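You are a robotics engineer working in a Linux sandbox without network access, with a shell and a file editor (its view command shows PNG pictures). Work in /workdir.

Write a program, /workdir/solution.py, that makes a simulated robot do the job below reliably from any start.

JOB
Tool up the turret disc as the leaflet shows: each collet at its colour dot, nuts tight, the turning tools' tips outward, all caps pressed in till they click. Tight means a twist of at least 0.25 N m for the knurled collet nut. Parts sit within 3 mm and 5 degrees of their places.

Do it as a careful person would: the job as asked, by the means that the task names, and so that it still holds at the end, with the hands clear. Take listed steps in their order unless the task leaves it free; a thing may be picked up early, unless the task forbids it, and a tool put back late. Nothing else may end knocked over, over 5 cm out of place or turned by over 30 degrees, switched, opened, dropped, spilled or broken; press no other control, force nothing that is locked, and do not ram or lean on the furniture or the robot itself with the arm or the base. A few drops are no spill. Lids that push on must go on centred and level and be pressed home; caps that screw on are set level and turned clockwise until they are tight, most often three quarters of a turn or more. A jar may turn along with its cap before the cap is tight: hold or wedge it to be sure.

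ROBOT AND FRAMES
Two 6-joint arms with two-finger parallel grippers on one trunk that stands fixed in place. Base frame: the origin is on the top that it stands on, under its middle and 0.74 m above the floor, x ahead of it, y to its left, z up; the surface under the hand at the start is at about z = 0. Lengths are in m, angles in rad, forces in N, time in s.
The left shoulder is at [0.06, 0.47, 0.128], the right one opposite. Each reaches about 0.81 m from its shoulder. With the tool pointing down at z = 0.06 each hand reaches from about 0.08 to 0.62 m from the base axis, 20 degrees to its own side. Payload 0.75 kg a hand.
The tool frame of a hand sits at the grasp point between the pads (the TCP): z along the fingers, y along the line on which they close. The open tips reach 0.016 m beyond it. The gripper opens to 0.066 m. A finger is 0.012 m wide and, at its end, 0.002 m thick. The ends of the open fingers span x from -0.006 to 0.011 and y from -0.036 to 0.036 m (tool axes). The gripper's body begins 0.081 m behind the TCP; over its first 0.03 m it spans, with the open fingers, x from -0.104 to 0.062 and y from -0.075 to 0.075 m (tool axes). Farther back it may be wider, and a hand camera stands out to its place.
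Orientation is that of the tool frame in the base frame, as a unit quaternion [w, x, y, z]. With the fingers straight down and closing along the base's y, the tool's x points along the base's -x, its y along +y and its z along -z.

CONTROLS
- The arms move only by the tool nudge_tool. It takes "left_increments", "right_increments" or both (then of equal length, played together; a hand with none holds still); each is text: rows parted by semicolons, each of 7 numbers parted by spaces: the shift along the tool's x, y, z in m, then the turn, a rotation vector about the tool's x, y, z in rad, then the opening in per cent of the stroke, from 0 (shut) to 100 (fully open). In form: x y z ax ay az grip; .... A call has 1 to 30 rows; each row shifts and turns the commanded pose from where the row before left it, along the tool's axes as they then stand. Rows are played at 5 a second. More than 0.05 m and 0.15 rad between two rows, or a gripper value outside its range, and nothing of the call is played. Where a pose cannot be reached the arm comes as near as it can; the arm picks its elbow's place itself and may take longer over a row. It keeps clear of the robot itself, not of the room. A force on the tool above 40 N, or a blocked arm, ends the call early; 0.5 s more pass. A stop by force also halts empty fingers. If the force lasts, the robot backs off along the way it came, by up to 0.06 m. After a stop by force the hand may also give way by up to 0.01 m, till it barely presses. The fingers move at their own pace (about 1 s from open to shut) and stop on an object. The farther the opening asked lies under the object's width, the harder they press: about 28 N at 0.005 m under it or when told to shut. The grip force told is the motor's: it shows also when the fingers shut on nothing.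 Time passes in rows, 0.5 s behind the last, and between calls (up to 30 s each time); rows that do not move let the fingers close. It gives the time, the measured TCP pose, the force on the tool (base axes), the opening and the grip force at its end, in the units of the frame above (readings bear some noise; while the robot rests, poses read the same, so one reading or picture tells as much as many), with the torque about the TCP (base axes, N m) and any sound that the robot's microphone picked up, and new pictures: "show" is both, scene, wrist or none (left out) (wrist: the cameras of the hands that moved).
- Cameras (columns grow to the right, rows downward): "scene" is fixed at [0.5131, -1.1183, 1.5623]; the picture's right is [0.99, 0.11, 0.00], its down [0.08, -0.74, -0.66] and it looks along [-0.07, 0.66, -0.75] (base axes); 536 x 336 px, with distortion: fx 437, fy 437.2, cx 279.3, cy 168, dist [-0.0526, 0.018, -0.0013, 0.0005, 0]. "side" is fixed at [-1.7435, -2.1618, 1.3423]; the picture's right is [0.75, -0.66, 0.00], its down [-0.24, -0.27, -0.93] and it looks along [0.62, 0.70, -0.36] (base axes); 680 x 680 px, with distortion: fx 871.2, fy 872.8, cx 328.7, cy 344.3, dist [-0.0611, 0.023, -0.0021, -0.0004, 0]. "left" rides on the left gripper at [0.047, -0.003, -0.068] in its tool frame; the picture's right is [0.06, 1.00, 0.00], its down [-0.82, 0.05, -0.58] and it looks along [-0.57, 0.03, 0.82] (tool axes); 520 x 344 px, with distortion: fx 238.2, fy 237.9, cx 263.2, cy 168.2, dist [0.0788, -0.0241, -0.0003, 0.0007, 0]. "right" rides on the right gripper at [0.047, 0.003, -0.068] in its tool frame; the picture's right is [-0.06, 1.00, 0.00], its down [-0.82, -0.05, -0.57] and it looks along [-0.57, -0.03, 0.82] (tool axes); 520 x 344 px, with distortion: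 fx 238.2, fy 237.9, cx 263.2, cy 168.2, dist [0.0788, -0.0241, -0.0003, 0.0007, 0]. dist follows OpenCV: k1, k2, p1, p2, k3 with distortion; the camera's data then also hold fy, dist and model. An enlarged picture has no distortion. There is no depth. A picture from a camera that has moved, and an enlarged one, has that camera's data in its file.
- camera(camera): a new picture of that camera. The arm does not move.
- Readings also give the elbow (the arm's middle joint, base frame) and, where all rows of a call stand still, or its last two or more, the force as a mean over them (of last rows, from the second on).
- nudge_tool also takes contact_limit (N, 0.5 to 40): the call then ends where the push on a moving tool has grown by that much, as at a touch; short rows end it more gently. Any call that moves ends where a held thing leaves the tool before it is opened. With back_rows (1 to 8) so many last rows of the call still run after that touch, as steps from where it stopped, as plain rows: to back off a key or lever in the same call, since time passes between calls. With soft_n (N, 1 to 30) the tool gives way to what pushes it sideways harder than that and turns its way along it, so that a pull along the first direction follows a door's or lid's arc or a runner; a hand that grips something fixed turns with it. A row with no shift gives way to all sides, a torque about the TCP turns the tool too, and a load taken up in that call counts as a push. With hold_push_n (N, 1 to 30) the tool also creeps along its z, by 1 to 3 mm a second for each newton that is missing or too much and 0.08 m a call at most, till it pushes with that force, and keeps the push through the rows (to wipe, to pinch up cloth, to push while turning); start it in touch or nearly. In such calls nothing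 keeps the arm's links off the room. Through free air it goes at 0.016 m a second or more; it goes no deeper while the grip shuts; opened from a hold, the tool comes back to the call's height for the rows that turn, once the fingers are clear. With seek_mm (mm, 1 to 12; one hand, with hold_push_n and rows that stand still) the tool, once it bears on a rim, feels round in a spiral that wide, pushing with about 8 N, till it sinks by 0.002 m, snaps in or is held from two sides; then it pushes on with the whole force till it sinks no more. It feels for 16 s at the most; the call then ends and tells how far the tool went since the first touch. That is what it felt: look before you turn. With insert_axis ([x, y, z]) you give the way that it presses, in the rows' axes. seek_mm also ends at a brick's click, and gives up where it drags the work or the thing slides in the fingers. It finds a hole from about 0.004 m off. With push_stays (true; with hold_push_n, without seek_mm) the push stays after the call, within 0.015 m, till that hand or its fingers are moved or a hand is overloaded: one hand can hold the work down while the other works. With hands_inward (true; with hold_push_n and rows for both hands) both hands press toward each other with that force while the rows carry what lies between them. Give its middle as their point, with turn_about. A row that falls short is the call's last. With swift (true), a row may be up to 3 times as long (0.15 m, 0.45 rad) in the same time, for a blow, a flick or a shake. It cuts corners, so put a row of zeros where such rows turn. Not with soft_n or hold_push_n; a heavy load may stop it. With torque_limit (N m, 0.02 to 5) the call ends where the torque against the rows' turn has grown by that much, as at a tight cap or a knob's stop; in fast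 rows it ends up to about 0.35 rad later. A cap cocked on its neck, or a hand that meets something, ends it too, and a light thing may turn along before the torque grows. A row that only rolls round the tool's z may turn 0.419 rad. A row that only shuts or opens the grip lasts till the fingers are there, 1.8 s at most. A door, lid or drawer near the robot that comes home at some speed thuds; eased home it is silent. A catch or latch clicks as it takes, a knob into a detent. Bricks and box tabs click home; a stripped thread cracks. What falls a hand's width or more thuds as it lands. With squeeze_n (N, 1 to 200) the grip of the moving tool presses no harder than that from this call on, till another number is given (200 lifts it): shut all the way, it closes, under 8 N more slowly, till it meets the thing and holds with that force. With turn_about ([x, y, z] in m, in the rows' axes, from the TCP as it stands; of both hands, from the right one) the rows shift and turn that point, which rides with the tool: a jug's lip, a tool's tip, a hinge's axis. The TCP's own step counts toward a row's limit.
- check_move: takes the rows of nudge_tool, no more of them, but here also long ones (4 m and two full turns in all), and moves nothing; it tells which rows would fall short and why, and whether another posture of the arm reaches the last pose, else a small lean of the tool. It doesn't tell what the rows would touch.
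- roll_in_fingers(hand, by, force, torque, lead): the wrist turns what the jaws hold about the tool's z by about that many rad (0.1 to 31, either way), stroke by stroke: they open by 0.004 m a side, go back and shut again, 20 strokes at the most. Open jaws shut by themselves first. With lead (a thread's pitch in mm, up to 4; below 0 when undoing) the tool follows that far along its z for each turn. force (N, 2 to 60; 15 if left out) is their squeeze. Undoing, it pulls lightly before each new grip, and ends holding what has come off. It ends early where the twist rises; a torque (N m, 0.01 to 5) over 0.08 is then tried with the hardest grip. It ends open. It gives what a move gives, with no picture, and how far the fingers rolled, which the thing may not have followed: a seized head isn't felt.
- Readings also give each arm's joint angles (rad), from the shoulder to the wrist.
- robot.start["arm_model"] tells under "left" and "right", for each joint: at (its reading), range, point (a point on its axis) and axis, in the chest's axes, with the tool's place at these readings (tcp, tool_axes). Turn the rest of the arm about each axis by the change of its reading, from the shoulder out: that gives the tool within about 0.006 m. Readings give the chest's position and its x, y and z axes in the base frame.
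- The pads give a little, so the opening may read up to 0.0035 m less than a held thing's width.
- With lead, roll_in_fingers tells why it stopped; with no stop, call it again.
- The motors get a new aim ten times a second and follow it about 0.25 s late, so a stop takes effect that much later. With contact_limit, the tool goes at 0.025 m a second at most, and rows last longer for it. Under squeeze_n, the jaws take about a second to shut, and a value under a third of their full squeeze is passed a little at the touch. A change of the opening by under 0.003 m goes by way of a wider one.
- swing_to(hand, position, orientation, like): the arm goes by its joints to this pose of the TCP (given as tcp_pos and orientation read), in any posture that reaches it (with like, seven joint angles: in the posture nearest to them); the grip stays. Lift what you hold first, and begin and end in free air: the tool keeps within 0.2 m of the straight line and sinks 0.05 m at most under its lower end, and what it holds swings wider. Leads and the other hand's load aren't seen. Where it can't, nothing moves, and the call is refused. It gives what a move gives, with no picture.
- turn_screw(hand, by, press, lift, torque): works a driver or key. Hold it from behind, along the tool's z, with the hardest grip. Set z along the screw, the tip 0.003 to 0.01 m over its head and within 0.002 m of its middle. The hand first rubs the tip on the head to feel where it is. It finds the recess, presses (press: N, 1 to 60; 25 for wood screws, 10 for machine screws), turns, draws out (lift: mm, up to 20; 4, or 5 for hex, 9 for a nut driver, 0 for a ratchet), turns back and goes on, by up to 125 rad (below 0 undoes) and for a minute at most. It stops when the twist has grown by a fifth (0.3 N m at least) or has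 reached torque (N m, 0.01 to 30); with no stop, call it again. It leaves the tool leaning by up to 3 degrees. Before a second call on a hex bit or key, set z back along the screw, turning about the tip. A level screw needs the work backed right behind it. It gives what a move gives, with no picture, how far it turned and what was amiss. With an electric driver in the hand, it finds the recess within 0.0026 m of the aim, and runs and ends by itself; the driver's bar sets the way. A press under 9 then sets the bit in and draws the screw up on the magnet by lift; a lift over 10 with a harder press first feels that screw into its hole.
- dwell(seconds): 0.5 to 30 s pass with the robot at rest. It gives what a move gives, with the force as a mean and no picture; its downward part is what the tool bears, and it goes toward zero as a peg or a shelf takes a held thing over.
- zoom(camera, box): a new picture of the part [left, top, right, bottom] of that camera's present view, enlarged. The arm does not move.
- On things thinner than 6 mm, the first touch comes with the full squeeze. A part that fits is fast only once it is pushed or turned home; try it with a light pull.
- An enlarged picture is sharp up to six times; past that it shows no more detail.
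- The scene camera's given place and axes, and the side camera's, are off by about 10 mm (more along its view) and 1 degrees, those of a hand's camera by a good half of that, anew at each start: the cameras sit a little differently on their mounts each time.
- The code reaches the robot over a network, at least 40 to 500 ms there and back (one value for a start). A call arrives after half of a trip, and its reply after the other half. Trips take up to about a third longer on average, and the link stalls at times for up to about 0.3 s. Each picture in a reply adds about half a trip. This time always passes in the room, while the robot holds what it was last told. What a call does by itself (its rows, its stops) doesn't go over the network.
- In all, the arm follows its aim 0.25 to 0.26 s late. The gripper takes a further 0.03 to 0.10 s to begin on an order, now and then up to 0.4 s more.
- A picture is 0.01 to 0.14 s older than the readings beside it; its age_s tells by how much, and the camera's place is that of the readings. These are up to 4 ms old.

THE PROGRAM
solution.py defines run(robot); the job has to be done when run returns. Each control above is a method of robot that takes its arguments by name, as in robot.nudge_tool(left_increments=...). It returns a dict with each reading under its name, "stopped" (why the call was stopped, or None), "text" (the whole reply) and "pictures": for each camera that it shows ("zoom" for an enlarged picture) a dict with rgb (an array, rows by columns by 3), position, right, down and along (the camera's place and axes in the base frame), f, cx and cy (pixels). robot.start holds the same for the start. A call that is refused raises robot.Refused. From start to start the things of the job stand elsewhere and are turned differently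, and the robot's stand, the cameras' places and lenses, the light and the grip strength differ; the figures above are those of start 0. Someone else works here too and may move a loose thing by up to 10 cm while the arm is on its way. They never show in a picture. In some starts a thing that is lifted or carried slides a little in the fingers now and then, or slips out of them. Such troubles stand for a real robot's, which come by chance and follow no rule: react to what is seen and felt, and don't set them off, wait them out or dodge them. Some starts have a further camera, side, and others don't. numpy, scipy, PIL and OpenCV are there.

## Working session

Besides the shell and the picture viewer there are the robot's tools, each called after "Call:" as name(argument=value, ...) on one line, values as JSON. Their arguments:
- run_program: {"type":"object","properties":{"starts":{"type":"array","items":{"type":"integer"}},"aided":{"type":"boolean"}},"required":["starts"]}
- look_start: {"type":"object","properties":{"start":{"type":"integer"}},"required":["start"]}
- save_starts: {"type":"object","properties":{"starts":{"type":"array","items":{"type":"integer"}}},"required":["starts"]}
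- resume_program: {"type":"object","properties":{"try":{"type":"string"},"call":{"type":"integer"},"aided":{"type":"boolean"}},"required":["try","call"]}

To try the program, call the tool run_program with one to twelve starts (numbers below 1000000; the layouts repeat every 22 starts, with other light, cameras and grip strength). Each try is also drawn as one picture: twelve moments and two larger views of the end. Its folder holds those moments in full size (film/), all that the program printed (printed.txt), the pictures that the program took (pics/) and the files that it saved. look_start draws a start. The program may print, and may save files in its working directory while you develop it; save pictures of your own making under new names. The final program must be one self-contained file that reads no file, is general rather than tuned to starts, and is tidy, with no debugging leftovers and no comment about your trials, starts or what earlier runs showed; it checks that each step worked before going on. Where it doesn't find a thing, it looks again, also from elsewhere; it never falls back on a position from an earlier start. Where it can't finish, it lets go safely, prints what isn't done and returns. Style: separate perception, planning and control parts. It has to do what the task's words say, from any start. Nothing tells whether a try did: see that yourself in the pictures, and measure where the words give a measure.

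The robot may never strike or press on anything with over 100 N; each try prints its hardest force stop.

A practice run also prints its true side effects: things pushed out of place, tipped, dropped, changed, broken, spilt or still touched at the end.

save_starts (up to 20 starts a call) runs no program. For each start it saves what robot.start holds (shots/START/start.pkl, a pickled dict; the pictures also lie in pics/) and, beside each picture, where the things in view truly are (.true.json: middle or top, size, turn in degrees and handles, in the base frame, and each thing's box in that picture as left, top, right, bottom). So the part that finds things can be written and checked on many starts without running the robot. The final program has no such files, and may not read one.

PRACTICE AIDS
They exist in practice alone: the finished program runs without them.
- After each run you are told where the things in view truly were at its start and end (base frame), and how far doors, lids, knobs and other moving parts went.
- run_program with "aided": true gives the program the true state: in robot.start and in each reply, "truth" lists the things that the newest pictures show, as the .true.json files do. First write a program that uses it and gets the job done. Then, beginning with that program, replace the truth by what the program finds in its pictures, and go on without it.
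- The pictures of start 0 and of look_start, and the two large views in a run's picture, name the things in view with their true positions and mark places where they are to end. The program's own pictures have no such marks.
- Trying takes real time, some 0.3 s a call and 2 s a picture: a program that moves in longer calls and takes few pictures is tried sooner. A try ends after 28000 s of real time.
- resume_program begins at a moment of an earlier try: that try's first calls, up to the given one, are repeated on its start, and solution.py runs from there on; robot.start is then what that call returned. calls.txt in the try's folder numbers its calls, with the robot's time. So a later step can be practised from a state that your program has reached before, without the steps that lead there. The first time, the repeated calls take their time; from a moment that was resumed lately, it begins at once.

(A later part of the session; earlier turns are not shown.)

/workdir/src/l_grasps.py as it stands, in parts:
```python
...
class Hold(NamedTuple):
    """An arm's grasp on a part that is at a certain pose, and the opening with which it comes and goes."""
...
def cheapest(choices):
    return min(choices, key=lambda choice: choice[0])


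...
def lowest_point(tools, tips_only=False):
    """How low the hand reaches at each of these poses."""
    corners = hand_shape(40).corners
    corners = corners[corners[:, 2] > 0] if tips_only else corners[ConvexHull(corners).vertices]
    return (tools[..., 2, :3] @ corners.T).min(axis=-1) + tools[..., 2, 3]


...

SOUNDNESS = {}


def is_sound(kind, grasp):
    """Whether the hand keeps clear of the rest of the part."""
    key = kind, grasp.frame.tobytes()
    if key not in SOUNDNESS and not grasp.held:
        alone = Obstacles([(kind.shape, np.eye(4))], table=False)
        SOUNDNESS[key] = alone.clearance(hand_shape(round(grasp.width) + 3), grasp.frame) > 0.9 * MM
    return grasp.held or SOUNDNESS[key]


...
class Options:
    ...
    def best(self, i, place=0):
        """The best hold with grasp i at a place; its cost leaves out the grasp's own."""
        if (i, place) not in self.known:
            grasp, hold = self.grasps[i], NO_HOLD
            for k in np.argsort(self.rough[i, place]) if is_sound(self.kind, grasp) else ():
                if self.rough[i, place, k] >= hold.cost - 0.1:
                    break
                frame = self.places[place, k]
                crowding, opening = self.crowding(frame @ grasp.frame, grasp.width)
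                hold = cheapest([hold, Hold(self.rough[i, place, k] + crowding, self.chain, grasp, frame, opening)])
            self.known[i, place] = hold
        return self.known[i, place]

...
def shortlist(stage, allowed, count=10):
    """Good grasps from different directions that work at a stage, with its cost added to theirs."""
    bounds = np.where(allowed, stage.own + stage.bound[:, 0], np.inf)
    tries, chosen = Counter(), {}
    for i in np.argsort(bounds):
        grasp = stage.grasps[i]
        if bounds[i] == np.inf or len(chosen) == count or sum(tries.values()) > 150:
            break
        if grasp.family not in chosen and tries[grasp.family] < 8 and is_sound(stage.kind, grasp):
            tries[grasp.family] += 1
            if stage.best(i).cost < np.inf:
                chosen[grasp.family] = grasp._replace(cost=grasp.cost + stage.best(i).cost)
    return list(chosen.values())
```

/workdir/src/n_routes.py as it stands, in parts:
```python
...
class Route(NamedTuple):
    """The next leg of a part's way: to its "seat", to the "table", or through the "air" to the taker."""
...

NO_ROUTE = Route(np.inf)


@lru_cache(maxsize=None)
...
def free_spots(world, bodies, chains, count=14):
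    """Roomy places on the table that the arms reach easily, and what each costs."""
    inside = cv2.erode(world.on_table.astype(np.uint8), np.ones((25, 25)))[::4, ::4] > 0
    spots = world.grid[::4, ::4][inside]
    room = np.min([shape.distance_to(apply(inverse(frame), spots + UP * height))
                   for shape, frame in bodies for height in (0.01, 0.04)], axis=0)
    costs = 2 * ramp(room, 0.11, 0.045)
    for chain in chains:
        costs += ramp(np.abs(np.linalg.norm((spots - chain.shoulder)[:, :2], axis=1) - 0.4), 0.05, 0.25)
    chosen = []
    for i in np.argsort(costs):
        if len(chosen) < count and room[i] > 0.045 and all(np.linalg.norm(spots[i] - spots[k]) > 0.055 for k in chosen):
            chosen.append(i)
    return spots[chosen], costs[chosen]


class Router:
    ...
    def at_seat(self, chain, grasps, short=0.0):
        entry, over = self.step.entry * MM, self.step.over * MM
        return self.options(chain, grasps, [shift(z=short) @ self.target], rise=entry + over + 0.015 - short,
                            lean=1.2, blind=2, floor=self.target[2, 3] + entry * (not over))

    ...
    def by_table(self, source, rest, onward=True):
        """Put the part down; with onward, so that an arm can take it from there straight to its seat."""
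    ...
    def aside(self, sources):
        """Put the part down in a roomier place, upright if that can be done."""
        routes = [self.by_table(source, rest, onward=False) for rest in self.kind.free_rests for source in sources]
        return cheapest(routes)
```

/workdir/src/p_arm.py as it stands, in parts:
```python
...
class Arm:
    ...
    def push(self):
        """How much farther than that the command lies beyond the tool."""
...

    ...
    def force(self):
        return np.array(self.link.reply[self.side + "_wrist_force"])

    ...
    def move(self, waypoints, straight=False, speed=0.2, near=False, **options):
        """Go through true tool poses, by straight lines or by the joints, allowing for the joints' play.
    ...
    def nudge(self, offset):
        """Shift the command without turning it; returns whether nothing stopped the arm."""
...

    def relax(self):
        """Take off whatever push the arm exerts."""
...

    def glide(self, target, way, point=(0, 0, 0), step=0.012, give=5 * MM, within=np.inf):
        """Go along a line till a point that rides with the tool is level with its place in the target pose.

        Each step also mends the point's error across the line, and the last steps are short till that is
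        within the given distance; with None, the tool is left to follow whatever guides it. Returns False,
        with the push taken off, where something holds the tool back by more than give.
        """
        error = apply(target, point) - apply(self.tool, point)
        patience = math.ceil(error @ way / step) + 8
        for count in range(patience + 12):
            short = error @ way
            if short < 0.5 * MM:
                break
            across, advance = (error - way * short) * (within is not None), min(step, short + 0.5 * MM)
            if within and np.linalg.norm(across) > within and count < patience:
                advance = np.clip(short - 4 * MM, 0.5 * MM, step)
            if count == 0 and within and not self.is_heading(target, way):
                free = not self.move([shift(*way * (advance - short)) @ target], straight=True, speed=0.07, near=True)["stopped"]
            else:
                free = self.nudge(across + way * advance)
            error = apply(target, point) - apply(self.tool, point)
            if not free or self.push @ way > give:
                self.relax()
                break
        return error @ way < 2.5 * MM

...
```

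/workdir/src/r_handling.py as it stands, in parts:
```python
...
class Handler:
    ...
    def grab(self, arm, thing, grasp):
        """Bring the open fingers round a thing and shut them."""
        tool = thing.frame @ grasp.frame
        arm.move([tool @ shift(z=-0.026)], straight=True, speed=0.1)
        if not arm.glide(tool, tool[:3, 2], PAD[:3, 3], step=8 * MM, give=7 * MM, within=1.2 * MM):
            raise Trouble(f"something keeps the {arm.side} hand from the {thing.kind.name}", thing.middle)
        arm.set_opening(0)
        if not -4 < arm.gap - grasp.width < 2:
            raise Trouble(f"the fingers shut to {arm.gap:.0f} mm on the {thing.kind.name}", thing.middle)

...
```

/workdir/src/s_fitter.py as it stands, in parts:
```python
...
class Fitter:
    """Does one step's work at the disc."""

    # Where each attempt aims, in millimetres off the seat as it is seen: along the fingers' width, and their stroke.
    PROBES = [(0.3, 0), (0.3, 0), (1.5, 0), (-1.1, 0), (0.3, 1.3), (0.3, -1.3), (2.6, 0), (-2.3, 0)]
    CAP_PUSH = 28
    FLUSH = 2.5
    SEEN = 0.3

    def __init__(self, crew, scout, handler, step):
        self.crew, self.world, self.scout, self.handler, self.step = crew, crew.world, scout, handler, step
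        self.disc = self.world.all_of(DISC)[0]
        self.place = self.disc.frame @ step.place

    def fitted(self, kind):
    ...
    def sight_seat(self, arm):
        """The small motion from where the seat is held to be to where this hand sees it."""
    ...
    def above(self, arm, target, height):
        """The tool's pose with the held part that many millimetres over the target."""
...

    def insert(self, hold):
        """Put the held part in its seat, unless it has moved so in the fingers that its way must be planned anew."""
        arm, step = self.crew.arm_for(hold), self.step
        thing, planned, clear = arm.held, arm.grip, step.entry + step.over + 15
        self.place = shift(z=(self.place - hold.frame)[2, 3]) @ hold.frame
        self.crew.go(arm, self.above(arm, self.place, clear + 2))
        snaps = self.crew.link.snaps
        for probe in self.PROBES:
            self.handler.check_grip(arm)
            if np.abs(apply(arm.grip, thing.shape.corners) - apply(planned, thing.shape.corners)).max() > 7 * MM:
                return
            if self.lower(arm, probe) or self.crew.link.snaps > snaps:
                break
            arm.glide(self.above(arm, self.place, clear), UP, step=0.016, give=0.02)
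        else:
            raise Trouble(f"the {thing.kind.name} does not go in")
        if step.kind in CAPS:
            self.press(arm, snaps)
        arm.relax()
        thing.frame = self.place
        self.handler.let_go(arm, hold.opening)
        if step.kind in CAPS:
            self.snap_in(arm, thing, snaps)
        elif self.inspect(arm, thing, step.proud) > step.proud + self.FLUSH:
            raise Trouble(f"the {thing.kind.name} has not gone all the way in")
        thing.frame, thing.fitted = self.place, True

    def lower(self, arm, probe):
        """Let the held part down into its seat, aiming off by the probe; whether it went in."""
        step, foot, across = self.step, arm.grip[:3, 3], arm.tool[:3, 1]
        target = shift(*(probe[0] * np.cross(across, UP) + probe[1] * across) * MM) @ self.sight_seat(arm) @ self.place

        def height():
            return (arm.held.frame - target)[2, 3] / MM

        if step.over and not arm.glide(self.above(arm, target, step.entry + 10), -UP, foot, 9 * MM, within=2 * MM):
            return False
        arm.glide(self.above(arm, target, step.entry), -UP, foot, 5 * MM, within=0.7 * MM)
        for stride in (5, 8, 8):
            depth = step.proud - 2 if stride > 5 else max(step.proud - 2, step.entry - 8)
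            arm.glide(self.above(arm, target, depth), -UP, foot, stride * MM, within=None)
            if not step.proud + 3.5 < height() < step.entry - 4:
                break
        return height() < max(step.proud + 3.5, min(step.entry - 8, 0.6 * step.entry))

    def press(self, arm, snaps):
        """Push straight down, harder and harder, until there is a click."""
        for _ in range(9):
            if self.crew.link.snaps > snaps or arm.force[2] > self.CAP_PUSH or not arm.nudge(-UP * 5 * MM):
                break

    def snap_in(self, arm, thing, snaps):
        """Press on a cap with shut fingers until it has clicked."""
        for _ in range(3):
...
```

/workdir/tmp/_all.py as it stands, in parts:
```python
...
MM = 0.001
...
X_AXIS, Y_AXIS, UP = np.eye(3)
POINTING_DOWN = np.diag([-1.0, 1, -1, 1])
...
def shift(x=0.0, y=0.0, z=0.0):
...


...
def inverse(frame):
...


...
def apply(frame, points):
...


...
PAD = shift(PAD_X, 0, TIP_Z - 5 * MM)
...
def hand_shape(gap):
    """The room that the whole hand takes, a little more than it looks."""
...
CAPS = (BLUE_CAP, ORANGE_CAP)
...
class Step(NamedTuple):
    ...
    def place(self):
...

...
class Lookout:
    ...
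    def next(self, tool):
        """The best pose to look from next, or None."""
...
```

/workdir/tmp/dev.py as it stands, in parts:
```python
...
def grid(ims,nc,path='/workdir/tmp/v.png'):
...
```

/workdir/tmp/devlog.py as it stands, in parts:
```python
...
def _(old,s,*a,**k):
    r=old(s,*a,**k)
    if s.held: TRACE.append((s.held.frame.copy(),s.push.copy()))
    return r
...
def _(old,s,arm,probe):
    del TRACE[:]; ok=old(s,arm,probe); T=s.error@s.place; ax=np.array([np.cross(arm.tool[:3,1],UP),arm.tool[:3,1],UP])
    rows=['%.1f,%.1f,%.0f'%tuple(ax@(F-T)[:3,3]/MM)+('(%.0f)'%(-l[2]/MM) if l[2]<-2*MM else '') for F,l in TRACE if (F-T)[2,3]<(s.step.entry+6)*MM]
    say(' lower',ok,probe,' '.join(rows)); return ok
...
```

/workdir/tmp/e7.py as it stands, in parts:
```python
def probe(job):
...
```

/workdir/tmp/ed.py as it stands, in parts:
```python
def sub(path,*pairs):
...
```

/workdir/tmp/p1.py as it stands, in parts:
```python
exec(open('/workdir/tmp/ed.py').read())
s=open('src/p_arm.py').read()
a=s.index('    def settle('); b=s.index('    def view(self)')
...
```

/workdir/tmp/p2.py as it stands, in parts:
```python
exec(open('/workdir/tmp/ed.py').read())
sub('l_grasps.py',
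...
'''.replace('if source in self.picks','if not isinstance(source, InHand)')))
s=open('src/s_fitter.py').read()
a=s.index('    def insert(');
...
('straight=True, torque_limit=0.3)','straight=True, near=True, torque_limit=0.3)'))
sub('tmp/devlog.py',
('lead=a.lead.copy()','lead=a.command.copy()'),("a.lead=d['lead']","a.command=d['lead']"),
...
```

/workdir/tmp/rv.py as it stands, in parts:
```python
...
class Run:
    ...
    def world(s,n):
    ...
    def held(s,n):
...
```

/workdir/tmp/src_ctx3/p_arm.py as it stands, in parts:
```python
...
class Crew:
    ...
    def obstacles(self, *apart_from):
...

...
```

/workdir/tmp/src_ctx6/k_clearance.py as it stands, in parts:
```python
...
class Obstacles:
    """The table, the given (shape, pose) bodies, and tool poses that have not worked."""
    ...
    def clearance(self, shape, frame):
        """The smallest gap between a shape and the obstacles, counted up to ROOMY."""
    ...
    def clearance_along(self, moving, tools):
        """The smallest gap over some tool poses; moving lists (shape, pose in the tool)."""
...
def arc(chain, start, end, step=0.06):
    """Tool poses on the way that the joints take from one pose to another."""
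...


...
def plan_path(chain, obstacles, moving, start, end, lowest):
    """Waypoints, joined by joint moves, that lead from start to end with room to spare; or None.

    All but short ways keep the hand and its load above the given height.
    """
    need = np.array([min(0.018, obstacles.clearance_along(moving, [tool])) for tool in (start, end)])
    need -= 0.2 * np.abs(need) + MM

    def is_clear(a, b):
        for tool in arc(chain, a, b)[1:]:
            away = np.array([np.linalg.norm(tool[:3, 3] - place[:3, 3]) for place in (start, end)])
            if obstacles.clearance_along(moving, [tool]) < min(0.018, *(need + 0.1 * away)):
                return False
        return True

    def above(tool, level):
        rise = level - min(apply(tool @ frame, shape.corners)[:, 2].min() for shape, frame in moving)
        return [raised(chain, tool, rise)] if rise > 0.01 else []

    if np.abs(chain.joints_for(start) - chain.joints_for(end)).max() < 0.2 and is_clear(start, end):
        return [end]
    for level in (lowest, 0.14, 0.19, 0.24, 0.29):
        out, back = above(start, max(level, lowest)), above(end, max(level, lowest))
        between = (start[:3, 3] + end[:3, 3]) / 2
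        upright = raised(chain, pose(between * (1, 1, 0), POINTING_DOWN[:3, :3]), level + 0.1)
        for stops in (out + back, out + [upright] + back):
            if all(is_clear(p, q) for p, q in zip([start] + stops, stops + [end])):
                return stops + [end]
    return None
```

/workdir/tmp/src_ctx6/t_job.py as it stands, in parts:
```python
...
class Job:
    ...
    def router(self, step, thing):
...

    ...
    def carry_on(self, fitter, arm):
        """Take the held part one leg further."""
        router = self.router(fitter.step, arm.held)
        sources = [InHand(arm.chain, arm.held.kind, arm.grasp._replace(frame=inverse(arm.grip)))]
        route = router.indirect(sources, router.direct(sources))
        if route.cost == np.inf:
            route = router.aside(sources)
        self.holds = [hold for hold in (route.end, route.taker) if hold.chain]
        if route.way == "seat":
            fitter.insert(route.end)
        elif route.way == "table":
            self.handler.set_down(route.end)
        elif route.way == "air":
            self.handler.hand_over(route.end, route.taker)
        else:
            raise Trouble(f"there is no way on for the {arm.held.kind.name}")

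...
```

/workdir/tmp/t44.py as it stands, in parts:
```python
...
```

```bash
cd /workdir && (python tmp/t44.py 031_start136 263 275 left; python tmp/t44.py 031_start136 305 322 left; python tmp/t44.py 031_start136 430 444 left; python tmp/t44.py 031_start136 540 554 right; python tmp/t44.py 031_start136 576 591 right; python tmp/t44.py 031_start136 686 706 right) | sed -E 's/\] \[[^]]*\] got/] got/; s/\] \[[^]]*\] dq/] dq/' | cut -c1-170
```

```text
264 nudge  1 cmd [ 2.3 -2.9 -5.1] got [ 3.2 -3.8 -1.8] dq [  6.2 -10.4  27.4 -15.3 -56.    7.8] pos [391.4  31.3 114.2] F [ 10.8 -14.5  -1. ] 
265 nudge  1 cmd [ 0.1  0.2 -5. ] got [ 0.3 -0.6 -1.8] dq [  0.2  -0.8   8.2  -1.3 -12.9  -1.3] pos [391.7  30.7 112.4] F [ 7.7 -9.4 -2.9] 
266 nudge  1 cmd [ 0.1  0.2 -5. ] got [-0.   0.1 -4.3] dq [  0.1   1.8  11.3  -0.1 -13.1   0.2] pos [391.7  30.8 108.1] F [  7.8 -10.5  -2.2] 
267 nudge  1 cmd [ 0.   0.  -1.2] got [-0.1 -0.2 -1.3] dq [-0.7 -0.2  4.9  1.  -6.3  0.9] pos [391.6  30.6 106.8] F [  7.5 -10.5  -2.1] 
268 nudge  1 cmd [ 0.2  0.3 -8. ] got [-0.   0.1 -5.1] dq [  0.4   0.5  16.7  -0.8 -19.9   0.7] pos [391.5  30.7 101.7] F [ 3.5 -5.4 -0.8] 
269 nudge  1 cmd [ 0.2  0.3 -8. ] got [-0.1  0.3 -6.3] dq [  0.2  -0.4  22.7   0.4 -26.9  -0.9] pos [391.5  31.   95.4] F [ 2.8 -4.5 -2.2] 
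270 nudge  1 cmd [ 0.2  0.3 -8. ] got [-0.1 -0.1 -5.7] dq [ -0.6  -0.   20.2   1.4 -26.2   1. ] pos [391.4  30.8  89.7] F [ 0.  -4.  -1.1] 
271 nudge  1 cmd [ 0.2  0.2 -8. ] got [ 0.1 -0.  -4.7] dq [  1.2   1.4  14.2  -2.7 -19.4   0.3] pos [391.6  30.8  84.9] F [ 1.2 -2.3  3.4] 
272 nudge  1 cmd [ 0.1  0.1 -4. ] got [ 0.1 -0.4 -0.9] dq [-1.  -0.2  3.8  2.3 -7.   0.2] pos [391.6  30.4  84. ] F [ 1.1 -1.8  6.6] 
273 nudge  1 cmd [ 0.1  0.1 -3.1] got [ 0.3 -0.3 -0.2] dq [ 0.8  1.  -1.  -2.1 -1.1  1.4] pos [391.9  30.1  83.8] F [-2.5  3.9  7.7] 
274 nudge  1 cmd [-0.3  0.1  5.6] got [-0.1 -0.   0. ] dq [-0.2 -0.2  0.4  0.  -0.2 -0.2] pos [391.8  30.1  83.8] F [-8.9 11.3  0.4] 
275 nudge  1 cmd [ 0.4 -0.7  2.6] got [0.1 0.  0.1] dq [ 0.2  3.2 -6.6 -0.2  7.7 -1.6] pos [391.9  30.1  83.9] F [-8.8 10.3 -3.4] 
[-53.2  34.3  67.6  -0.5  65.7  -8.9]
306 nudge  1 cmd [ -4.6   5.6 -15.8] got [ -1.1   3.5 -14.3] dq [  1.   -2.9  53.   -0.3 -48.1   1.3] pos [245.   33.4 115.1] F [  5.9 -14.6  -4.7] 
307 nudge  1 cmd [ 0.3 -4.  -2. ] got [-0.4 -0.8  0.3] dq [-1.4 -1.   0.6 -0.  -3.7 -1.4] pos [244.6  32.6 115.4] F [-1.   2.8 -9.6] 
308 nudge  1 cmd [ 0.7 -3.  -2.2] got [ 0.7 -2.5  2.9] dq [-1.5 -1.3 -7.7  2.  -3.1 -0.2] pos [245.3  30.1 118.3] F [-2.2  8.7 -6.6] 
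309 nudge  1 cmd [-0.2  0.2 -5. ] got [ 1.  -2.8  0. ] dq [  0.4   0.6  -1.   -2.2 -13.5   1.1] pos [246.3  27.2 118.3] F [ 1.9 -2.5 -1.5] 
310 nudge  1 cmd [-1.2  3.6 -4.9] got [-0.8  2.1 -7.1] dq [  0.2  -0.2  24.3  -0.2 -20.1   1.2] pos [245.5  29.4 111.2] F [ 2.5 -3.6 -1.5] 
311 nudge  1 cmd [-0.5  1.1 -0.5] got [-0.8  0.9 -2.9] dq [-0.8  1.   8.2 -0.  -5.2 -0.5] pos [244.7  30.3 108.3] F [ 3.9 -8.  -2.6] 
312 nudge  1 cmd [ 0.1  0.2 -5. ] got [-0.  -0.2 -1.6] dq [ -0.2  -0.9   7.   -0.1 -10.1   0.2] pos [244.6  30.1 106.7] F [ 2.6 -5.  -1.8] 
313 nudge  1 cmd [ 0.1  0.2 -5. ] got [ 0.3 -0.  -3. ] dq [ -0.3   1.4   7.9   2.  -11.4  -2.2] pos [244.9  30.  103.7] F [ 1.3 -1.7 -1.1] 
314 nudge  1 cmd [ 0.1  0.1 -2.9] got [ 0.1  0.  -2. ] dq [  1.   -1.    8.6  -2.3 -11.6   1.2] pos [245.   30.1 101.7] F [ 0.9  0.7 -1. ] 
315 nudge  1 cmd [ 0.3  0.3 -8. ] got [-0.4  0.3 -7.1] dq [ -0.4   2.2  21.   -0.3 -27.2  -1.1] pos [244.6  30.3  94.6] F [ 1.7 -0.6 -0.4] 
316 nudge  1 cmd [ 0.3  0.2 -8. ] got [ 0.4 -0.3 -7.8] dq [ -0.3  10.2  10.2   1.9 -18.4  -0. ] pos [245.   30.   86.8] F [ 1.  -0.3 -0.3] 
317 nudge  1 cmd [ 0.3  0.2 -8. ] got [-0.1 -0.  -6.8] dq [ -0.2   6.7  12.6  -0.3 -19.3   0.7] pos [244.9  30.   80. ] F [ 1.8 -0.6 -0.7] 
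318 nudge  1 cmd [ 0.2  0.2 -5.1] got [ 0.2  0.2 -1.2] dq [ 1.4 -0.4  4.9 -2.3 -6.5  2.3] pos [245.   30.2  78.8] F [ 1.  -2.  11.8] 
319 nudge  1 cmd [ 0.1  0.1 -3.9] got [-0.   0.1 -0.1] dq [ 0.9 -4.1  7.4 -2.3 -9.2  1.9] pos [245.   30.3  78.7] F [ 0.9 -0.2 15.7] 
320 nudge  1 cmd [ 0.1  0.1 -3.8] got [-0.   0.  -0.2] dq [ 0.8 -1.1  2.7 -2.2 -3.6 -1. ] pos [245.   30.3  78.4] F [-0.7  3.  19.9] 
321 nudge  1 cmd [-1.   2.2  7.2] got [-0.  -0.   0.1] dq [-0.  -2.7  4.2 -0.1 -5.5  0.2] pos [245.   30.3  78.5] F [ 3.9 -8.2 10.7] 
322 nudge  1 cmd [0. 0. 0.] got [ 1.6 -1.3 -0.8] dq [ 1.2  1.8  0.1  1.8 -9.7  5.4] pos [246.5  29.   77.7] F [ 3.1 -5.3  5.3] 
[-66.5  26.3  81.8  -2.7  68.8  67.8]
431 nudge  1 cmd [ 0.9 -0.3 -3.2] got [ 0.9 -0.7 -4.1] dq [  3.3  -8.5  28.2  -7.8 -35.7  -1.1] pos [418.6 103.1 126.4] F [ 12.6 -13.   -1.2] 
432 nudge  1 cmd [-0.   0.3 -5. ] got [ 1.3 -1.6 -3.4] dq [  0.3  -2.3  15.2  -1.8 -26.8   1.2] pos [419.9 101.5 123.1] F [ 12.8 -12.9  -1.9] 
433 nudge  1 cmd [ 0.   0.2 -4.6] got [-0.1  0.1 -2.7] dq [-0.   0.2  8.7 -0.  -8.9 -2.5] pos [419.8 101.6 120.4] F [ 9.5 -9.9 -1.7] 
434 nudge  1 cmd [ 0.   0.1 -1.9] got [-0.   0.1 -2.5] dq [  0.9  -1.1  10.4  -2.  -11.2   1.5] pos [419.8 101.7 117.8] F [  9.2 -11.7  -2.7] 
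435 nudge  1 cmd [ 0.1  0.3 -8. ] got [-0.   0.1 -6.8] dq [  0.1   0.9  21.3  -0.1 -24.1   1.1] pos [419.8 101.8 111. ] F [ 8.7 -9.1 -2. ] 
436 nudge  1 cmd [ 0.1  0.3 -8. ] got [-0.2  0.1 -5.3] dq [ -0.1   0.1  17.7  -0.1 -19.8  -0.8] pos [419.5 101.9 105.7] F [ 5.7 -6.6 -2.4] 
437 nudge  1 cmd [ 0.1  0.3 -8. ] got [ 0.1  0.1 -5.7] dq [  0.3   1.6  16.5  -0.1 -20.    1. ] pos [419.6 102.  100. ] F [ 6.2 -5.3 -1.3] 
438 nudge  1 cmd [ 0.1  0.3 -7.5] got [ 0.2 -0.3 -3.8] dq [ -0.2   0.6  11.9   0.  -16.5  -1. ] pos [419.8 101.7  96.2] F [ 0.4 -0.2 -1.4] 
439 nudge  1 cmd [ 0.1  0.1 -3.7] got [-0.1  0.3 -1.4] dq [-0.5 -1.8  7.8  2.  -8.  -0.6] pos [419.7 102.   94.8] F [ 6.4 -6.6  9.8] 
440 nudge  1 cmd [ 0.   0.1 -2.3] got [-0.  -0.  -0.1] dq [-0.  -1.5  3.   0.  -3.5  0.1] pos [419.7 102.   94.7] F [ 0.9 -0.6  7.8] 
441 nudge  1 cmd [ 0.   0.1 -2.2] got [ 0.2 -0.2 -0.1] dq [ 0.8 -2.   3.9 -2.1 -5.9  2.7] pos [419.9 101.8  94.6] F [ 3.4 -4.3 13.5] 
442 nudge  1 cmd [ 0.   0.1 -2.1] got [-0. -0. -0.] dq [-0.  -1.6  2.8  0.  -3.2  0.1] pos [419.9 101.8  94.6] F [ 3.  -2.4 15.2] 
443 nudge  1 cmd [-0.7  0.4  5.4] got [-0.   0.1 -0. ] dq [ 0.1 -0.3  0.5 -0.  -0.2  0.1] pos [419.9 101.9  94.6] F [ 1.3 -1.1  6.2] 
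444 nudge  1 cmd [0. 0. 0.] got [4.5 1.  0.5] dq [  5.1  -0.1  -1.4   6.2 -10.5  -4.4] pos [424.3 102.9  95.1] F [0.9 0.4 3. ] 
[-45.   33.5  66.1  -1.9  77.6  43.5]
541 nudge  1 cmd [-2.6 -0.1 -2.1] got [-3.6 -1.1 -1.1] dq [  3.1 -34.5  65.    7.1 -58.  -16.1] pos [246.1  32.6 145.5] F [ 7.1 15.7  0.4] 
542 nudge  1 cmd [ 0.6  1.4 -0.5] got [0.2 0.6 0.7] dq [-0.  -1.1 -0.   0.4 -3.3 -0.2] pos [246.3  33.2 146.2] F [ 0.1 -2.6 -5. ] 
543 nudge  1 cmd [ 0.7  0.5 -3.8] got [0.2 0.7 0.4] dq [ 0.8 -0.1 -1.  -1.6 -2.7  0.8] pos [246.4  33.9 146.6] F [ 0.8  1.7 -0.7] 
544 nudge  1 cmd [ 0.5 -0.3 -4.2] got [-0.1  1.3 -2.7] dq [  0.4  -0.4  10.4   1.9 -17.   -3. ] pos [246.4  35.2 144. ] F [3.5 7.  2.5] 
545 nudge  1 cmd [ 0.3 -1.9 -0.5] got [-0.7 -1.6 -3.4] dq [-0.1 -1.6 13.6  0.4 -5.7  1.5] pos [245.7  33.6 140.5] F [ 4.7 11.   0.8] 
546 nudge  1 cmd [ 0.4 -0.  -5. ] got [ 0.1  1.  -3.1] dq [  1.    2.    7.1  -1.4 -12.7  -1.8] pos [245.8  34.6 137.5] F [3.4 9.9 1.1] 
547 nudge  1 cmd [ 0.3 -0.  -3.1] got [-0.  -0.6 -3.7] dq [ -1.5  -0.3  12.7   3.2 -10.9  -3.5] pos [245.8  34.  133.8] F [4.3 9.6 0.8] 
548 nudge  1 cmd [ 0.7 -0.  -8. ] got [-0.1 -0.3 -6. ] dq [  1.1  -1.6  23.   -2.8 -24.6  -0.2] pos [245.7  33.7 127.8] F [3.5 8.3 0.8] 
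549 nudge  1 cmd [ 0.7 -0.  -8. ] got [ 0.1 -0.1 -5.8] dq [ -0.9   0.4  19.1   2.  -21.8  -4.1] pos [245.9  33.6 122. ] F [2.8 7.2 1.7] 
550 nudge  1 cmd [ 0.5  0.  -5.5] got [ 0.3  0.3 -2.1] dq [ -0.7  -0.5   8.4   1.1 -11.9  -5.1] pos [246.2  33.9 119.9] F [4.  4.5 9.1] 
551 nudge  1 cmd [ 0.3  0.  -3.5] got [-0.  -0.1  0. ] dq [-0.9 -4.3  7.9  2.7 -8.6 -2.3] pos [246.2  33.8 119.9] F [3.2 3.4 9.9] 
552 nudge  1 cmd [ 0.3  0.  -3.5] got [-0.   0.1  0.1] dq [ 0.7 -2.5  4.4 -1.5 -5.7  0.4] pos [246.1  33.9 119.9] F [ 1.6  1.6 13. ] 
553 nudge  1 cmd [-0.  -0.8  6.6] got [ 0.1  0.  -0. ] dq [-0.2  0.2 -0.3  0.   0.1 -0.2] pos [246.2  33.9 119.9] F [ 0.  -0.1  2.7] 
554 nudge  1 cmd [0.1 0.5 2.7] got [-0.1 -0.7  0.6] dq [-0.1  0.2 -2.9 -0.6  7.1  0.7] pos [246.1  33.2 120.5] F [ -4.7 -10.6  -3.9] 
[ 66.2  30.2  67.    8.2  74.5 -23.9]
577 nudge  1 cmd [ 0.2  1.3 -5. ] got [ 0.9  1.  -1.4] dq [-0.4  2.9  1.   2.5 -7.8 -0.6] pos [392.4  23.3 154.3] F [0.7 1.  3.2] 
578 nudge  1 cmd [-0.7  0.  -5.1] got [-0.3 -0.7 -6. ] dq [ -0.3  -0.7  20.8   2.7 -17.4  -3.2] pos [392.1  22.5 148.3] F [0.6 0.6 2.1] 
579 nudge  1 cmd [-0.5  0.9 -3.2] got [-1.9  1.8 -2.5] dq [ 4.7  1.8  5.3  0.3 -7.8 -1.5] pos [390.2  24.3 145.9] F [1.2 0.7 3.6] 
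580 nudge  1 cmd [ 1.3 -0.8 -0.5] got [ 0.1  0.1 -1.5] dq [-0.   1.1  3.1  0.8 -3.8 -2. ] pos [390.3  24.4 144.3] F [-0.9 -0.6  1.5] 
581 nudge  1 cmd [ 1.2 -0.8 -0.4] got [ 1.2 -1.2 -0.7] dq [-3.6  1.8 -1.5  1.7  3.8 -6.2] pos [391.5  23.2 143.7] F [-0.8 -0.8  1.6] 
582 nudge  1 cmd [ 0.2  0.3 -3. ] got [ 0.2 -0.1 -2.4] dq [-1.3  0.1  9.   5.1 -9.4 -8.2] pos [391.7  23.1 141.2] F [1.1 0.2 2.7] 
583 nudge  1 cmd [ 0.4 -0.1 -5. ] got [ 0.4  0.7 -5.1] dq [  0.4   5.6   7.3   1.9 -11.9  -4.1] pos [392.1  23.8 136.1] F [-0.1  1.4  2.1] 
584 nudge  1 cmd [ 0.3 -0.1 -3.4] got [-0.1 -0.  -3.1] dq [-0.2  1.5  8.   2.7 -8.4 -6.3] pos [392.   23.8 133. ] F [ 0.4 -0.1  2.4] 
585 nudge  1 cmd [ 0.6 -0.2 -8. ] got [-0.4  0.1 -9.5] dq [ -0.3   6.9  19.7   7.9 -21.2 -14.7] pos [391.6  23.9 123.5] F [-0.2  1.8  2.8] 
586 nudge  1 cmd [ 0.6 -0.2 -8. ] got [-0.  -0.3 -6.5] dq [ -1.1   0.6  22.3   8.5 -24.3 -13. ] pos [391.6  23.6 117. ] F [2.2 1.9 6. ] 
587 nudge  1 cmd [ 0.2 -0.1 -2.3] got [ 0.2  0.2 -0. ] dq [-0.5  0.4 -0.1  2.  -1.1  2.9] pos [391.7  23.8 117. ] F [-0.5 -0.4  8.3] 
588 nudge  1 cmd [ 0.2 -0.  -2.3] got [ 0.3  0.1 -0.2] dq [-0.9 -0.4  2.4  3.3 -3.8 -1.8] pos [392.   23.9 116.8] F [ 3.1  0.8 11.4] 
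589 nudge  1 cmd [ 0.2 -0.  -2.1] got [-0.   0.  -0.1] dq [ 0.4 -3.1  6.5  0.6 -7.7  0.6] pos [392.   23.9 116.7] F [ 1.8  0.2 12.1] 
590 nudge  1 cmd [-1.2  0.1  7.1] got [-0.1  0.   0.1] dq [ 0.8 -0.1 -0.9 -2.8  0.9  0.7] pos [391.9  23.9 116.8] F [-4.8 -5.1  0.9] 
591 nudge  1 cmd [-0.   1.   3.5] got [-0.5 -0.4  0.2] dq [ 1.2  3.  -8.9 -7.2 13.2  5.1] pos [391.4  23.5 117. ] F [-8.6 -8.9 -3.4] 
[ 47.7  34.2  65.1  26.2  60.8 132.3]
687 nudge  1 cmd [-1.3 -1.1 -1.5] got [-1.6 -1.9 -1.1] dq [  0.  -18.   34.6   4.2 -25.8  -0.9] pos [247.8  34.1 179.2] F [ 5.9 13.4  3.5] 
688 nudge  1 cmd [-0.5 -0.7 -0.6] got [-0.6 -1.4 -1. ] dq [  0.3 -10.1  20.6  -0.4 -15.    1.8] pos [247.2  32.7 178.2] F [ 6.5 13.3  2.8] 
689 nudge  1 cmd [ 0.3  0.4 -4. ] got [-0.7 -0.  -2.8] dq [  1.3  -1.2  11.2  -0.1 -10.1   0.3] pos [246.4  32.7 175.4] F [ 5.  13.8  2.6] 
690 nudge  1 cmd [ 0.7  0.5 -0.4] got [-1.3  0.7  0.1] dq [ 2.3 -0.3  0.5  1.5 -1.5  0.8] pos [245.1  33.4 175.5] F [ 3.1  5.3 -0.5] 
691 nudge  1 cmd [ 2.1 -0.3 -0.3] got [-0.   0.1  0.2] dq [ 0.1  0.4 -1.3 -0.   0.9  0.2] pos [245.1  33.5 175.7] F [2.8 6.8 0.3] 
692 nudge  1 cmd [ 2.1 -0.4 -0.3] got [0.8 0.1 0.1] dq [-1.2  0.4 -0.7 -0.4 -1.1 -4. ] pos [245.9  33.6 175.8] F [1.4 5.3 0.8] 
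693 nudge  1 cmd [ 1.2 -0.6 -0.4] got [ 1.5 -0.8  0.3] dq [-3.4 -0.7  0.1  0.4  0.8 -0.5] pos [247.4  32.8 176.1] F [-0.9  0.7 -1.4] 
694 nudge  1 cmd [-0.2  0.2 -2. ] got [0.2 1.  0. ] dq [-0.3 -0.1  1.   1.6 -6.3 -0.9] pos [247.7  33.9 176.1] F [3.7 9.4 2.4] 
695 nudge  1 cmd [-0.5 -1.2 -0.6] got [-0.2 -1.  -3.6] dq [ 0.1  0.3 10.6 -1.3 -5.4 -0.6] pos [247.5  32.8 172.5] F [ 4.6 12.   2.4] 
696 nudge  1 cmd [ 0.4 -0.  -5. ] got [-0.2 -0.2 -4.3] dq [  0.2  -0.7  15.5   0.3 -14.7  -1.4] pos [247.2  32.6 168.2] F [ 4.3 12.3  3. ] 
697 nudge  1 cmd [ 0.2 -0.  -2. ] got [ 0.1  0.  -1.5] dq [-0.5 -1.7  8.3  1.1 -9.1 -1.5] pos [247.3  32.6 166.7] F [4.1 9.8 2.1] 
698 nudge  1 cmd [ 0.7 -0.  -8. ] got [-0.1 -0.2 -6.9] dq [ -0.2   0.5  22.2   0.7 -22.6  -2.7] pos [247.2  32.4 159.8] F [ 3.1 10.   1.4] 
699 nudge  1 cmd [ 0.7 -0.  -8. ] got [-0.1  0.1 -8.2] dq [ -0.2   0.6  26.9   1.8 -30.   -3.7] pos [247.1  32.5 151.6] F [ 4.8 11.3  2.3] 
700 nudge  1 cmd [ 0.7  0.  -8. ] got [ 0.1 -0.2 -5.9] dq [ -1.   -0.1  20.5   2.2 -22.7  -6.6] pos [247.2  32.3 145.7] F [3.5 9.7 2.8] 
701 nudge  1 cmd [ 0.7  0.  -8. ] got [ 0.1  0.  -5.5] dq [ -0.2  -0.6  20.2   0.5 -24.1  -1.1] pos [247.2  32.4 140.2] F [3.1 6.6 5.1] 
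702 nudge  1 cmd [ 0.3  0.  -3.4] got [ 0.2  0.6 -0.1] dq [ 0.8  0.   0.7 -1.8 -4.2 -1.8] pos [247.4  33.  140.1] F [2.7 7.8 7.8] 
703 nudge  1 cmd [ 0.3  0.  -3.3] got [-0.   0.9 -0.1] dq [  0.2  -3.7   8.1   1.5 -14.4   0.4] pos [247.4  33.9 140.1] F [ 2.5  7.  10. ] 
704 nudge  1 cmd [ 0.3  0.1 -3.3] got [0.1 0.5 0. ] dq [ -0.1  -2.9   6.    0.9 -10.1  -1.1] pos [247.5  34.5 140.1] F [ 2.   5.7 11.7] 
705 nudge  1 cmd [-2.3  0.8  6.2] got [-0.2 -0.3  0.1] dq [ 0.4  0.5 -1.6 -1.   3.8  1. ] pos [247.3  34.1 140.2] F [-2.3 -6.3 -0.5] 
706 nudge  1 cmd [0.5 2.8 5.2] got [ 0.4 -0.2  3.3] dq [ -1.2   6.  -22.7   1.1  27.6  -0.6] pos [247.7  34.  143.5] F [-3.5 -9.9 -2.2] 
[66.6 25.6 70.9  6.5 69.4 -7.8]
```

```bash
cd /workdir && cp -r src tmp/src_ctx7 && cat tmp/ed.py && python - <<'E'
exec(open('tmp/ed.py').read())
sub('src/k_clearance.py',
('''    need = np.array([min(0.018, obstacles.clearance_along(moving, [tool])) for tool in (start, end)])
    need -= 0.2 * np.abs(need) + MM

    def is_clear(a, b):
        for tool in arc(chain, a, b)[1:]:
            away = np.array([np.linalg.norm(tool[:3, 3] - place[:3, 3]) for place in (start, end)])
            if obstacles.clearance_along(moving, [tool]) < min(0.018, *(need + 0.1 * away)):
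                return False
        return True
''','''    at_ends = np.array([min(0.018, obstacles.clearance_along(moving, [tool])) for tool in (start, end)])

    def is_clear(a, b, share=1.0):
        for tool in arc(chain, a, b)[1:]:
            away = np.array([np.linalg.norm(tool[:3, 3] - place[:3, 3]) for place in (start, end)])
            need = min(0.018, *(at_ends - 0.2 * np.abs(at_ends) - MM + 0.1 * away))
            if obstacles.clearance_along(moving, [tool]) < min(need, share * need):
                return False
        return True
'''),
('''    for level in (lowest, 0.14, 0.19, 0.24, 0.29):''','''    for share, level in itertools.product((1, 0.4, 0.1), (lowest, 0.14, 0.19, 0.24, 0.29)):'''),
('''if all(is_clear(p, q) for p, q in''','''if all(is_clear(p, q, share) for p, q in'''))
sub('src/n_routes.py',
('''    spots = world.grid[::4, ::4][inside]
''','''    spots = world.grid[::4, ::4][inside & (world.grid[::4, ::4, 0] > 0.09)]
'''),
('''rise=entry + over + 0.015 - short,''','''rise=entry + over + HOVER * MM - short,'''),
('''NO_ROUTE = Route(np.inf)
''','''NO_ROUTE = Route(np.inf)
HOVER = 28   # how many millimetres above its seat's mouth a part is held while both are looked at
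'''),
('''        """Put the part down in a roomier place, upright if that can be done."""
        routes = [self.by_table(source, rest, onward=False) for rest in self.kind.free_rests for source in sources]
        return cheapest(routes)''','''        """Put the part down in a roomier place, upright if that can be done."""
        routes = [self.by_table(source, rest, onward=False) for rest in self.kind.free_rests for source in sources]
        return cheapest(routes)

    def anyhow(self, source):
        """Bring a held part as near to the table as the hand can, whichever way up that leaves it."""
        tool = POINTING_DOWN
        frame = tool @ inverse(source.grasps[0].frame)
        lowest = min(apply(frame, self.kind.shape.corners)[:, 2].min(), lowest_point(tool) - 3 * MM)
        return self.by_table(source, shift(z=-lowest) @ frame, onward=False)'''))
sub('src/l_grasps.py',
('''SOUNDNESS = {}


def is_sound(kind, grasp):
    """Whether the hand keeps clear of the rest of the part."""
    key = kind, grasp.frame.tobytes()
    if key not in SOUNDNESS and not grasp.held:
        alone = Obstacles([(kind.shape, np.eye(4))], table=False)
        SOUNDNESS[key] = alone.clearance(hand_shape(round(grasp.width) + 3), grasp.frame) > 0.9 * MM
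    return grasp.held or SOUNDNESS[key]
''','''SNUGNESS = {}


def snugness(kind, grasp):
    """A cost for a hand that comes near the rest of the part; infinite where the two would meet."""
    key = kind, grasp.frame.tobytes()
    if key not in SNUGNESS and not grasp.held:
        alone, hand = Obstacles([(kind.shape, np.eye(4))], table=False), hand_shape(round(grasp.width) + 3)
        SNUGNESS[key] = next((cost for deeper, cost in ((0, np.inf), (2.5, 0.5))
                              if alone.clearance(hand, grasp.frame @ shift(z=deeper * MM)) < 0.9 * MM), 0.0)
    return 0.0 if grasp.held else SNUGNESS[key]
'''),
('''            for k in np.argsort(self.rough[i, place]) if is_sound(self.kind, grasp) else ():
                if self.rough[i, place, k] >= hold.cost - 0.1:
                    break
                frame = self.places[place, k]
                crowding, opening = self.crowding(frame @ grasp.frame, grasp.width)
                hold = cheapest([hold, Hold(self.rough[i, place, k] + crowding, self.chain, grasp, frame, opening)])
''','''            costs = self.rough[i, place] + snugness(self.kind, grasp)
            for k in np.argsort(costs):
                if costs[k] >= hold.cost - 0.1:
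                    break
                frame = self.places[place, k]
                crowding, opening = self.crowding(frame @ grasp.frame, grasp.width)
                hold = cheapest([hold, Hold(costs[k] + crowding, self.chain, grasp, frame, opening)])
'''),
('''and is_sound(stage.kind, grasp):''','''and snugness(stage.kind, grasp) < np.inf:'''))
sub('src/p_arm.py',
('''advance = np.clip(short - 4 * MM, 0.5 * MM, step)''','''advance = np.clip(short - 5 * MM, 0.5 * MM, step)'''))
sub('src/r_handling.py',
('''        if not arm.glide(tool, tool[:3, 2], PAD[:3, 3], step=8 * MM''','''        if not arm.glide(tool @ shift(z=-MM), tool[:3, 2], PAD[:3, 3], step=8 * MM'''))
s=open('src/s_fitter.py').read()
a=s.index('    def lower(self'); b=s.index('    def press(self')
s=s[:a]+'''    def lower(self, arm, probe):
        """Let the held part down into its seat, aiming off by the probe; whether it went in."""
        step, foot, across = self.step, arm.grip[:3, 3], arm.tool[:3, 1]
        target = shift(*(probe[0] * np.cross(across, UP) + probe[1] * across) * MM) @ self.sight_seat(arm) @ self.place
        arm.move([self.above(arm, target, step.entry + step.over + 15)], straight=True, speed=0.07)
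        if step.over:
            arm.glide(self.above(arm, target, step.entry + step.over + 2), -UP, foot, 6 * MM, within=1.2 * MM)
            if not arm.glide(self.above(arm, target, step.entry + 12), -UP, foot, 8 * MM):
                return False
        arm.glide(self.above(arm, target, step.entry + 2), -UP, foot, 5 * MM, within=0.7 * MM)
        return np.linalg.norm((arm.held.frame - target)[:2, 3]) < 1.6 * MM and self.sink(arm, target)

    def sink(self, arm, target):
        """Go down till the held part is home, resists, or is pushed aside; whether it is well inside its seat."""
        step, limit = self.step, np.clip(arm.force[2], 0, 8) + self.GENTLE
        for count in range(16):
            offset = (arm.held.frame - target)[:3, 3] / MM
            height, astray = offset[2], np.linalg.norm(offset[:2]) > 3
            if height < step.proud + 1 or astray or arm.force[2] > limit or arm.push[2] < -6 * MM:
                break
            stride = min(4 if height > step.entry - 4 else 8, height - step.proud + 1)
            if not arm.nudge(-np.r_[offset[:2] * (count == 0), stride] * MM):
                return False
        return not astray and height < (step.entry - 2.5 if step.kind in CAPS else 0.6 * step.entry)

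'''+s[b:]
open('src/s_fitter.py','w').write(s)
sub('src/s_fitter.py',
('''step.entry + step.over + 15
        self.place''','''step.entry + step.over + HOVER
        self.place'''),
('''self.place, clear + 2))''','''self.place, clear))'''),
('''    CAP_PUSH = 28
''','''    GENTLE = 8
    CAP_PUSH = 28
'''),
('''[(0.3, 0), (0.3, 0), (1.5''','''[(0.3, 0), (0.3, 0), (0.3, 0), (1.5'''),
('''            arm.glide(self.above(arm, self.place, clear), UP, step=0.016, give=0.02)''','''            arm.relax()
            arm.glide(self.above(arm, self.place, clear - 4), UP, step=0.016, give=0.02)'''))
sub('src/t_job.py',
('''            route = router.aside(sources)
        self.holds''','''            route = router.aside(sources)
        if route.cost == np.inf:
            route = router.anyhow(*sources)
        self.holds'''))
sub('tmp/devlog.py',("if (F-T)[2,3]<(s.step.entry+6)*MM]","if (F-T)[2,3]<(s.step.entry+s.step.over+20)*MM]"),
("TRACE.append((s.held.frame.copy(),s.push.copy()))","TRACE.append((s.held.frame.copy(),s.force[2]))"),
("+('(%.0f)'%(-l[2]/MM) if l[2]<-2*MM else '')","+('(%.0fN)'%l if l>4 else '')"))
E
grep -n "is_sound" -r src tmp/t15.py; tmp/mk.sh tmp/devlog.py tmp/e8.py
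```

```text
def sub(path,*pairs):
    path='/workdir/src/'+path if '/' not in path else path
    s=open(path).read()
    for a,b in pairs:
        assert s.count(a)==1,(path,a,s.count(a))
        s=s.replace(a,b)
    open(path,'w').write(s)
2806 solution.py
```

Call:
run_program(starts=[134,136])

```text
start 134: the program ran to its end; ended at 2354 s after 1410 calls; force stops 0; side effects: none; picture: runs/033_start134/film.png
truly, at the start (base frame, m): collet holder middle [0.551, 0.37, 0.037], turned -135.0 degrees; red collet middle [0.411, -0.119, 0.038], turned -72.0 degrees; gold spot drill middle [0.467, -0.078, 0.037], turned -72.0 degrees; collet holder middle [0.577, 0.532, 0.037], turned -146.0 degrees; yellow collet middle [0.434, -0.19, 0.038], turned -72.0 degrees; black twist drill middle [0.482, -0.124, 0.042], turned -72.0 degrees; collet holder middle [0.212, 0.186, 0.037], turned -2.0 degrees; green collet middle [0.457, -0.261, 0.038], turned -72.0 degrees; silver reamer middle [0.497, -0.17, 0.041], turned -72.0 degrees; turning holder middle [0.112, 0.249, 0.037], turned -118.0 degrees; black facing tool middle [0.503, -0.218, 0.039], turned -72.0 degrees; turning holder middle [0.247, 0.434, 0.023], turned -122.0 degrees; silver threading tool middle [0.519, -0.264, 0.039], turned -72.0 degrees; knurled collet nut middle [0.283, -0.006, 0.013], turned 79.0 degrees; knurled collet nut middle [0.223, -0.078, 0.013], turned 31.0 degrees; knurled collet nut middle [0.324, -0.26, 0.013], turned -10.0 degrees
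truly, at the end (base frame, m): collet holder middle [0.298, 0.078, 0.065], turned -135.0 degrees; red collet middle [0.298, 0.078, 0.096], turned 29.0 degrees; gold spot drill middle [0.298, 0.078, 0.111], turned -15.0 degrees; collet holder middle [0.442, 0.078, 0.065], turned 136.0 degrees; yellow collet middle [0.442, 0.079, 0.096], turned 16.0 degrees; black twist drill middle [0.443, 0.079, 0.116], turned 33.0 degrees; collet holder middle [0.37, 0.252, 0.065], turned 180.0 degrees; green collet middle [0.37, 0.252, 0.096], turned 60.0 degrees; silver reamer middle [0.496, -0.17, 0.041], turned -72.0 degrees; turning holder middle [0.472, 0.15, 0.065], turned 0.0 degrees; black facing tool middle [0.503, -0.218, 0.039], turned -72.0 degrees; turning holder middle [0.268, 0.15, 0.065], turned -91.0 degrees; silver threading tool middle [0.519, -0.263, 0.039], turned -71.0 degrees; knurled collet nut middle [0.283, -0.006, 0.013], turned 79.0 degrees; knurled collet nut middle [0.223, -0.078, 0.013], turned 31.0 degrees; knurled collet nut middle [0.324, -0.26, 0.013], turned -10.0 degrees
the collet holder at station 7: the collet holder slipped from the left hand
the twist drill at station 4: the twist drill is not in its seat
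the twist drill at station 4: no hand can get at the twist drill
the twist drill at station 4: no hand can get at the twist drill
the twist drill at station 4: no hand can get at the twist drill
Traceback (most recent call last):
  File "solution.py", line 2802, in run
    for step in STEPS[sum(t.fitted for t in W.things):]: job.do(step)
                                                         ~~~~~~^^^^^^
  File "solution.py", line 2710, in <lambda>
    new=lambda *a,**k: f(old,*a,**k)
                       ~^^^^^^^^^^^^
  File "solution.py", line 2743, in _
    checkpoint(s.crew,'%s %d'%(step.kind.name,step.number)); savelog(); return old(s,step)
                                                                               ~~~^^^^^^^^
  File "solution.py", line 2653, in do
    if self.advance(step):
       ~~~~~~~~~~~~^^^^^^
  File "solution.py", line 2634, in advance
    self.fetch(step)
    ~~~~~~~~~~^^^^^^
  File "solution.py", line 2592, in fetch
    raise GiveUp(f"no {step.kind.name} was found")
<run_path>.GiveUp: no twist drill was found
calls 1410 troubles 5

start 136: the simulator could not run this start; take another
```

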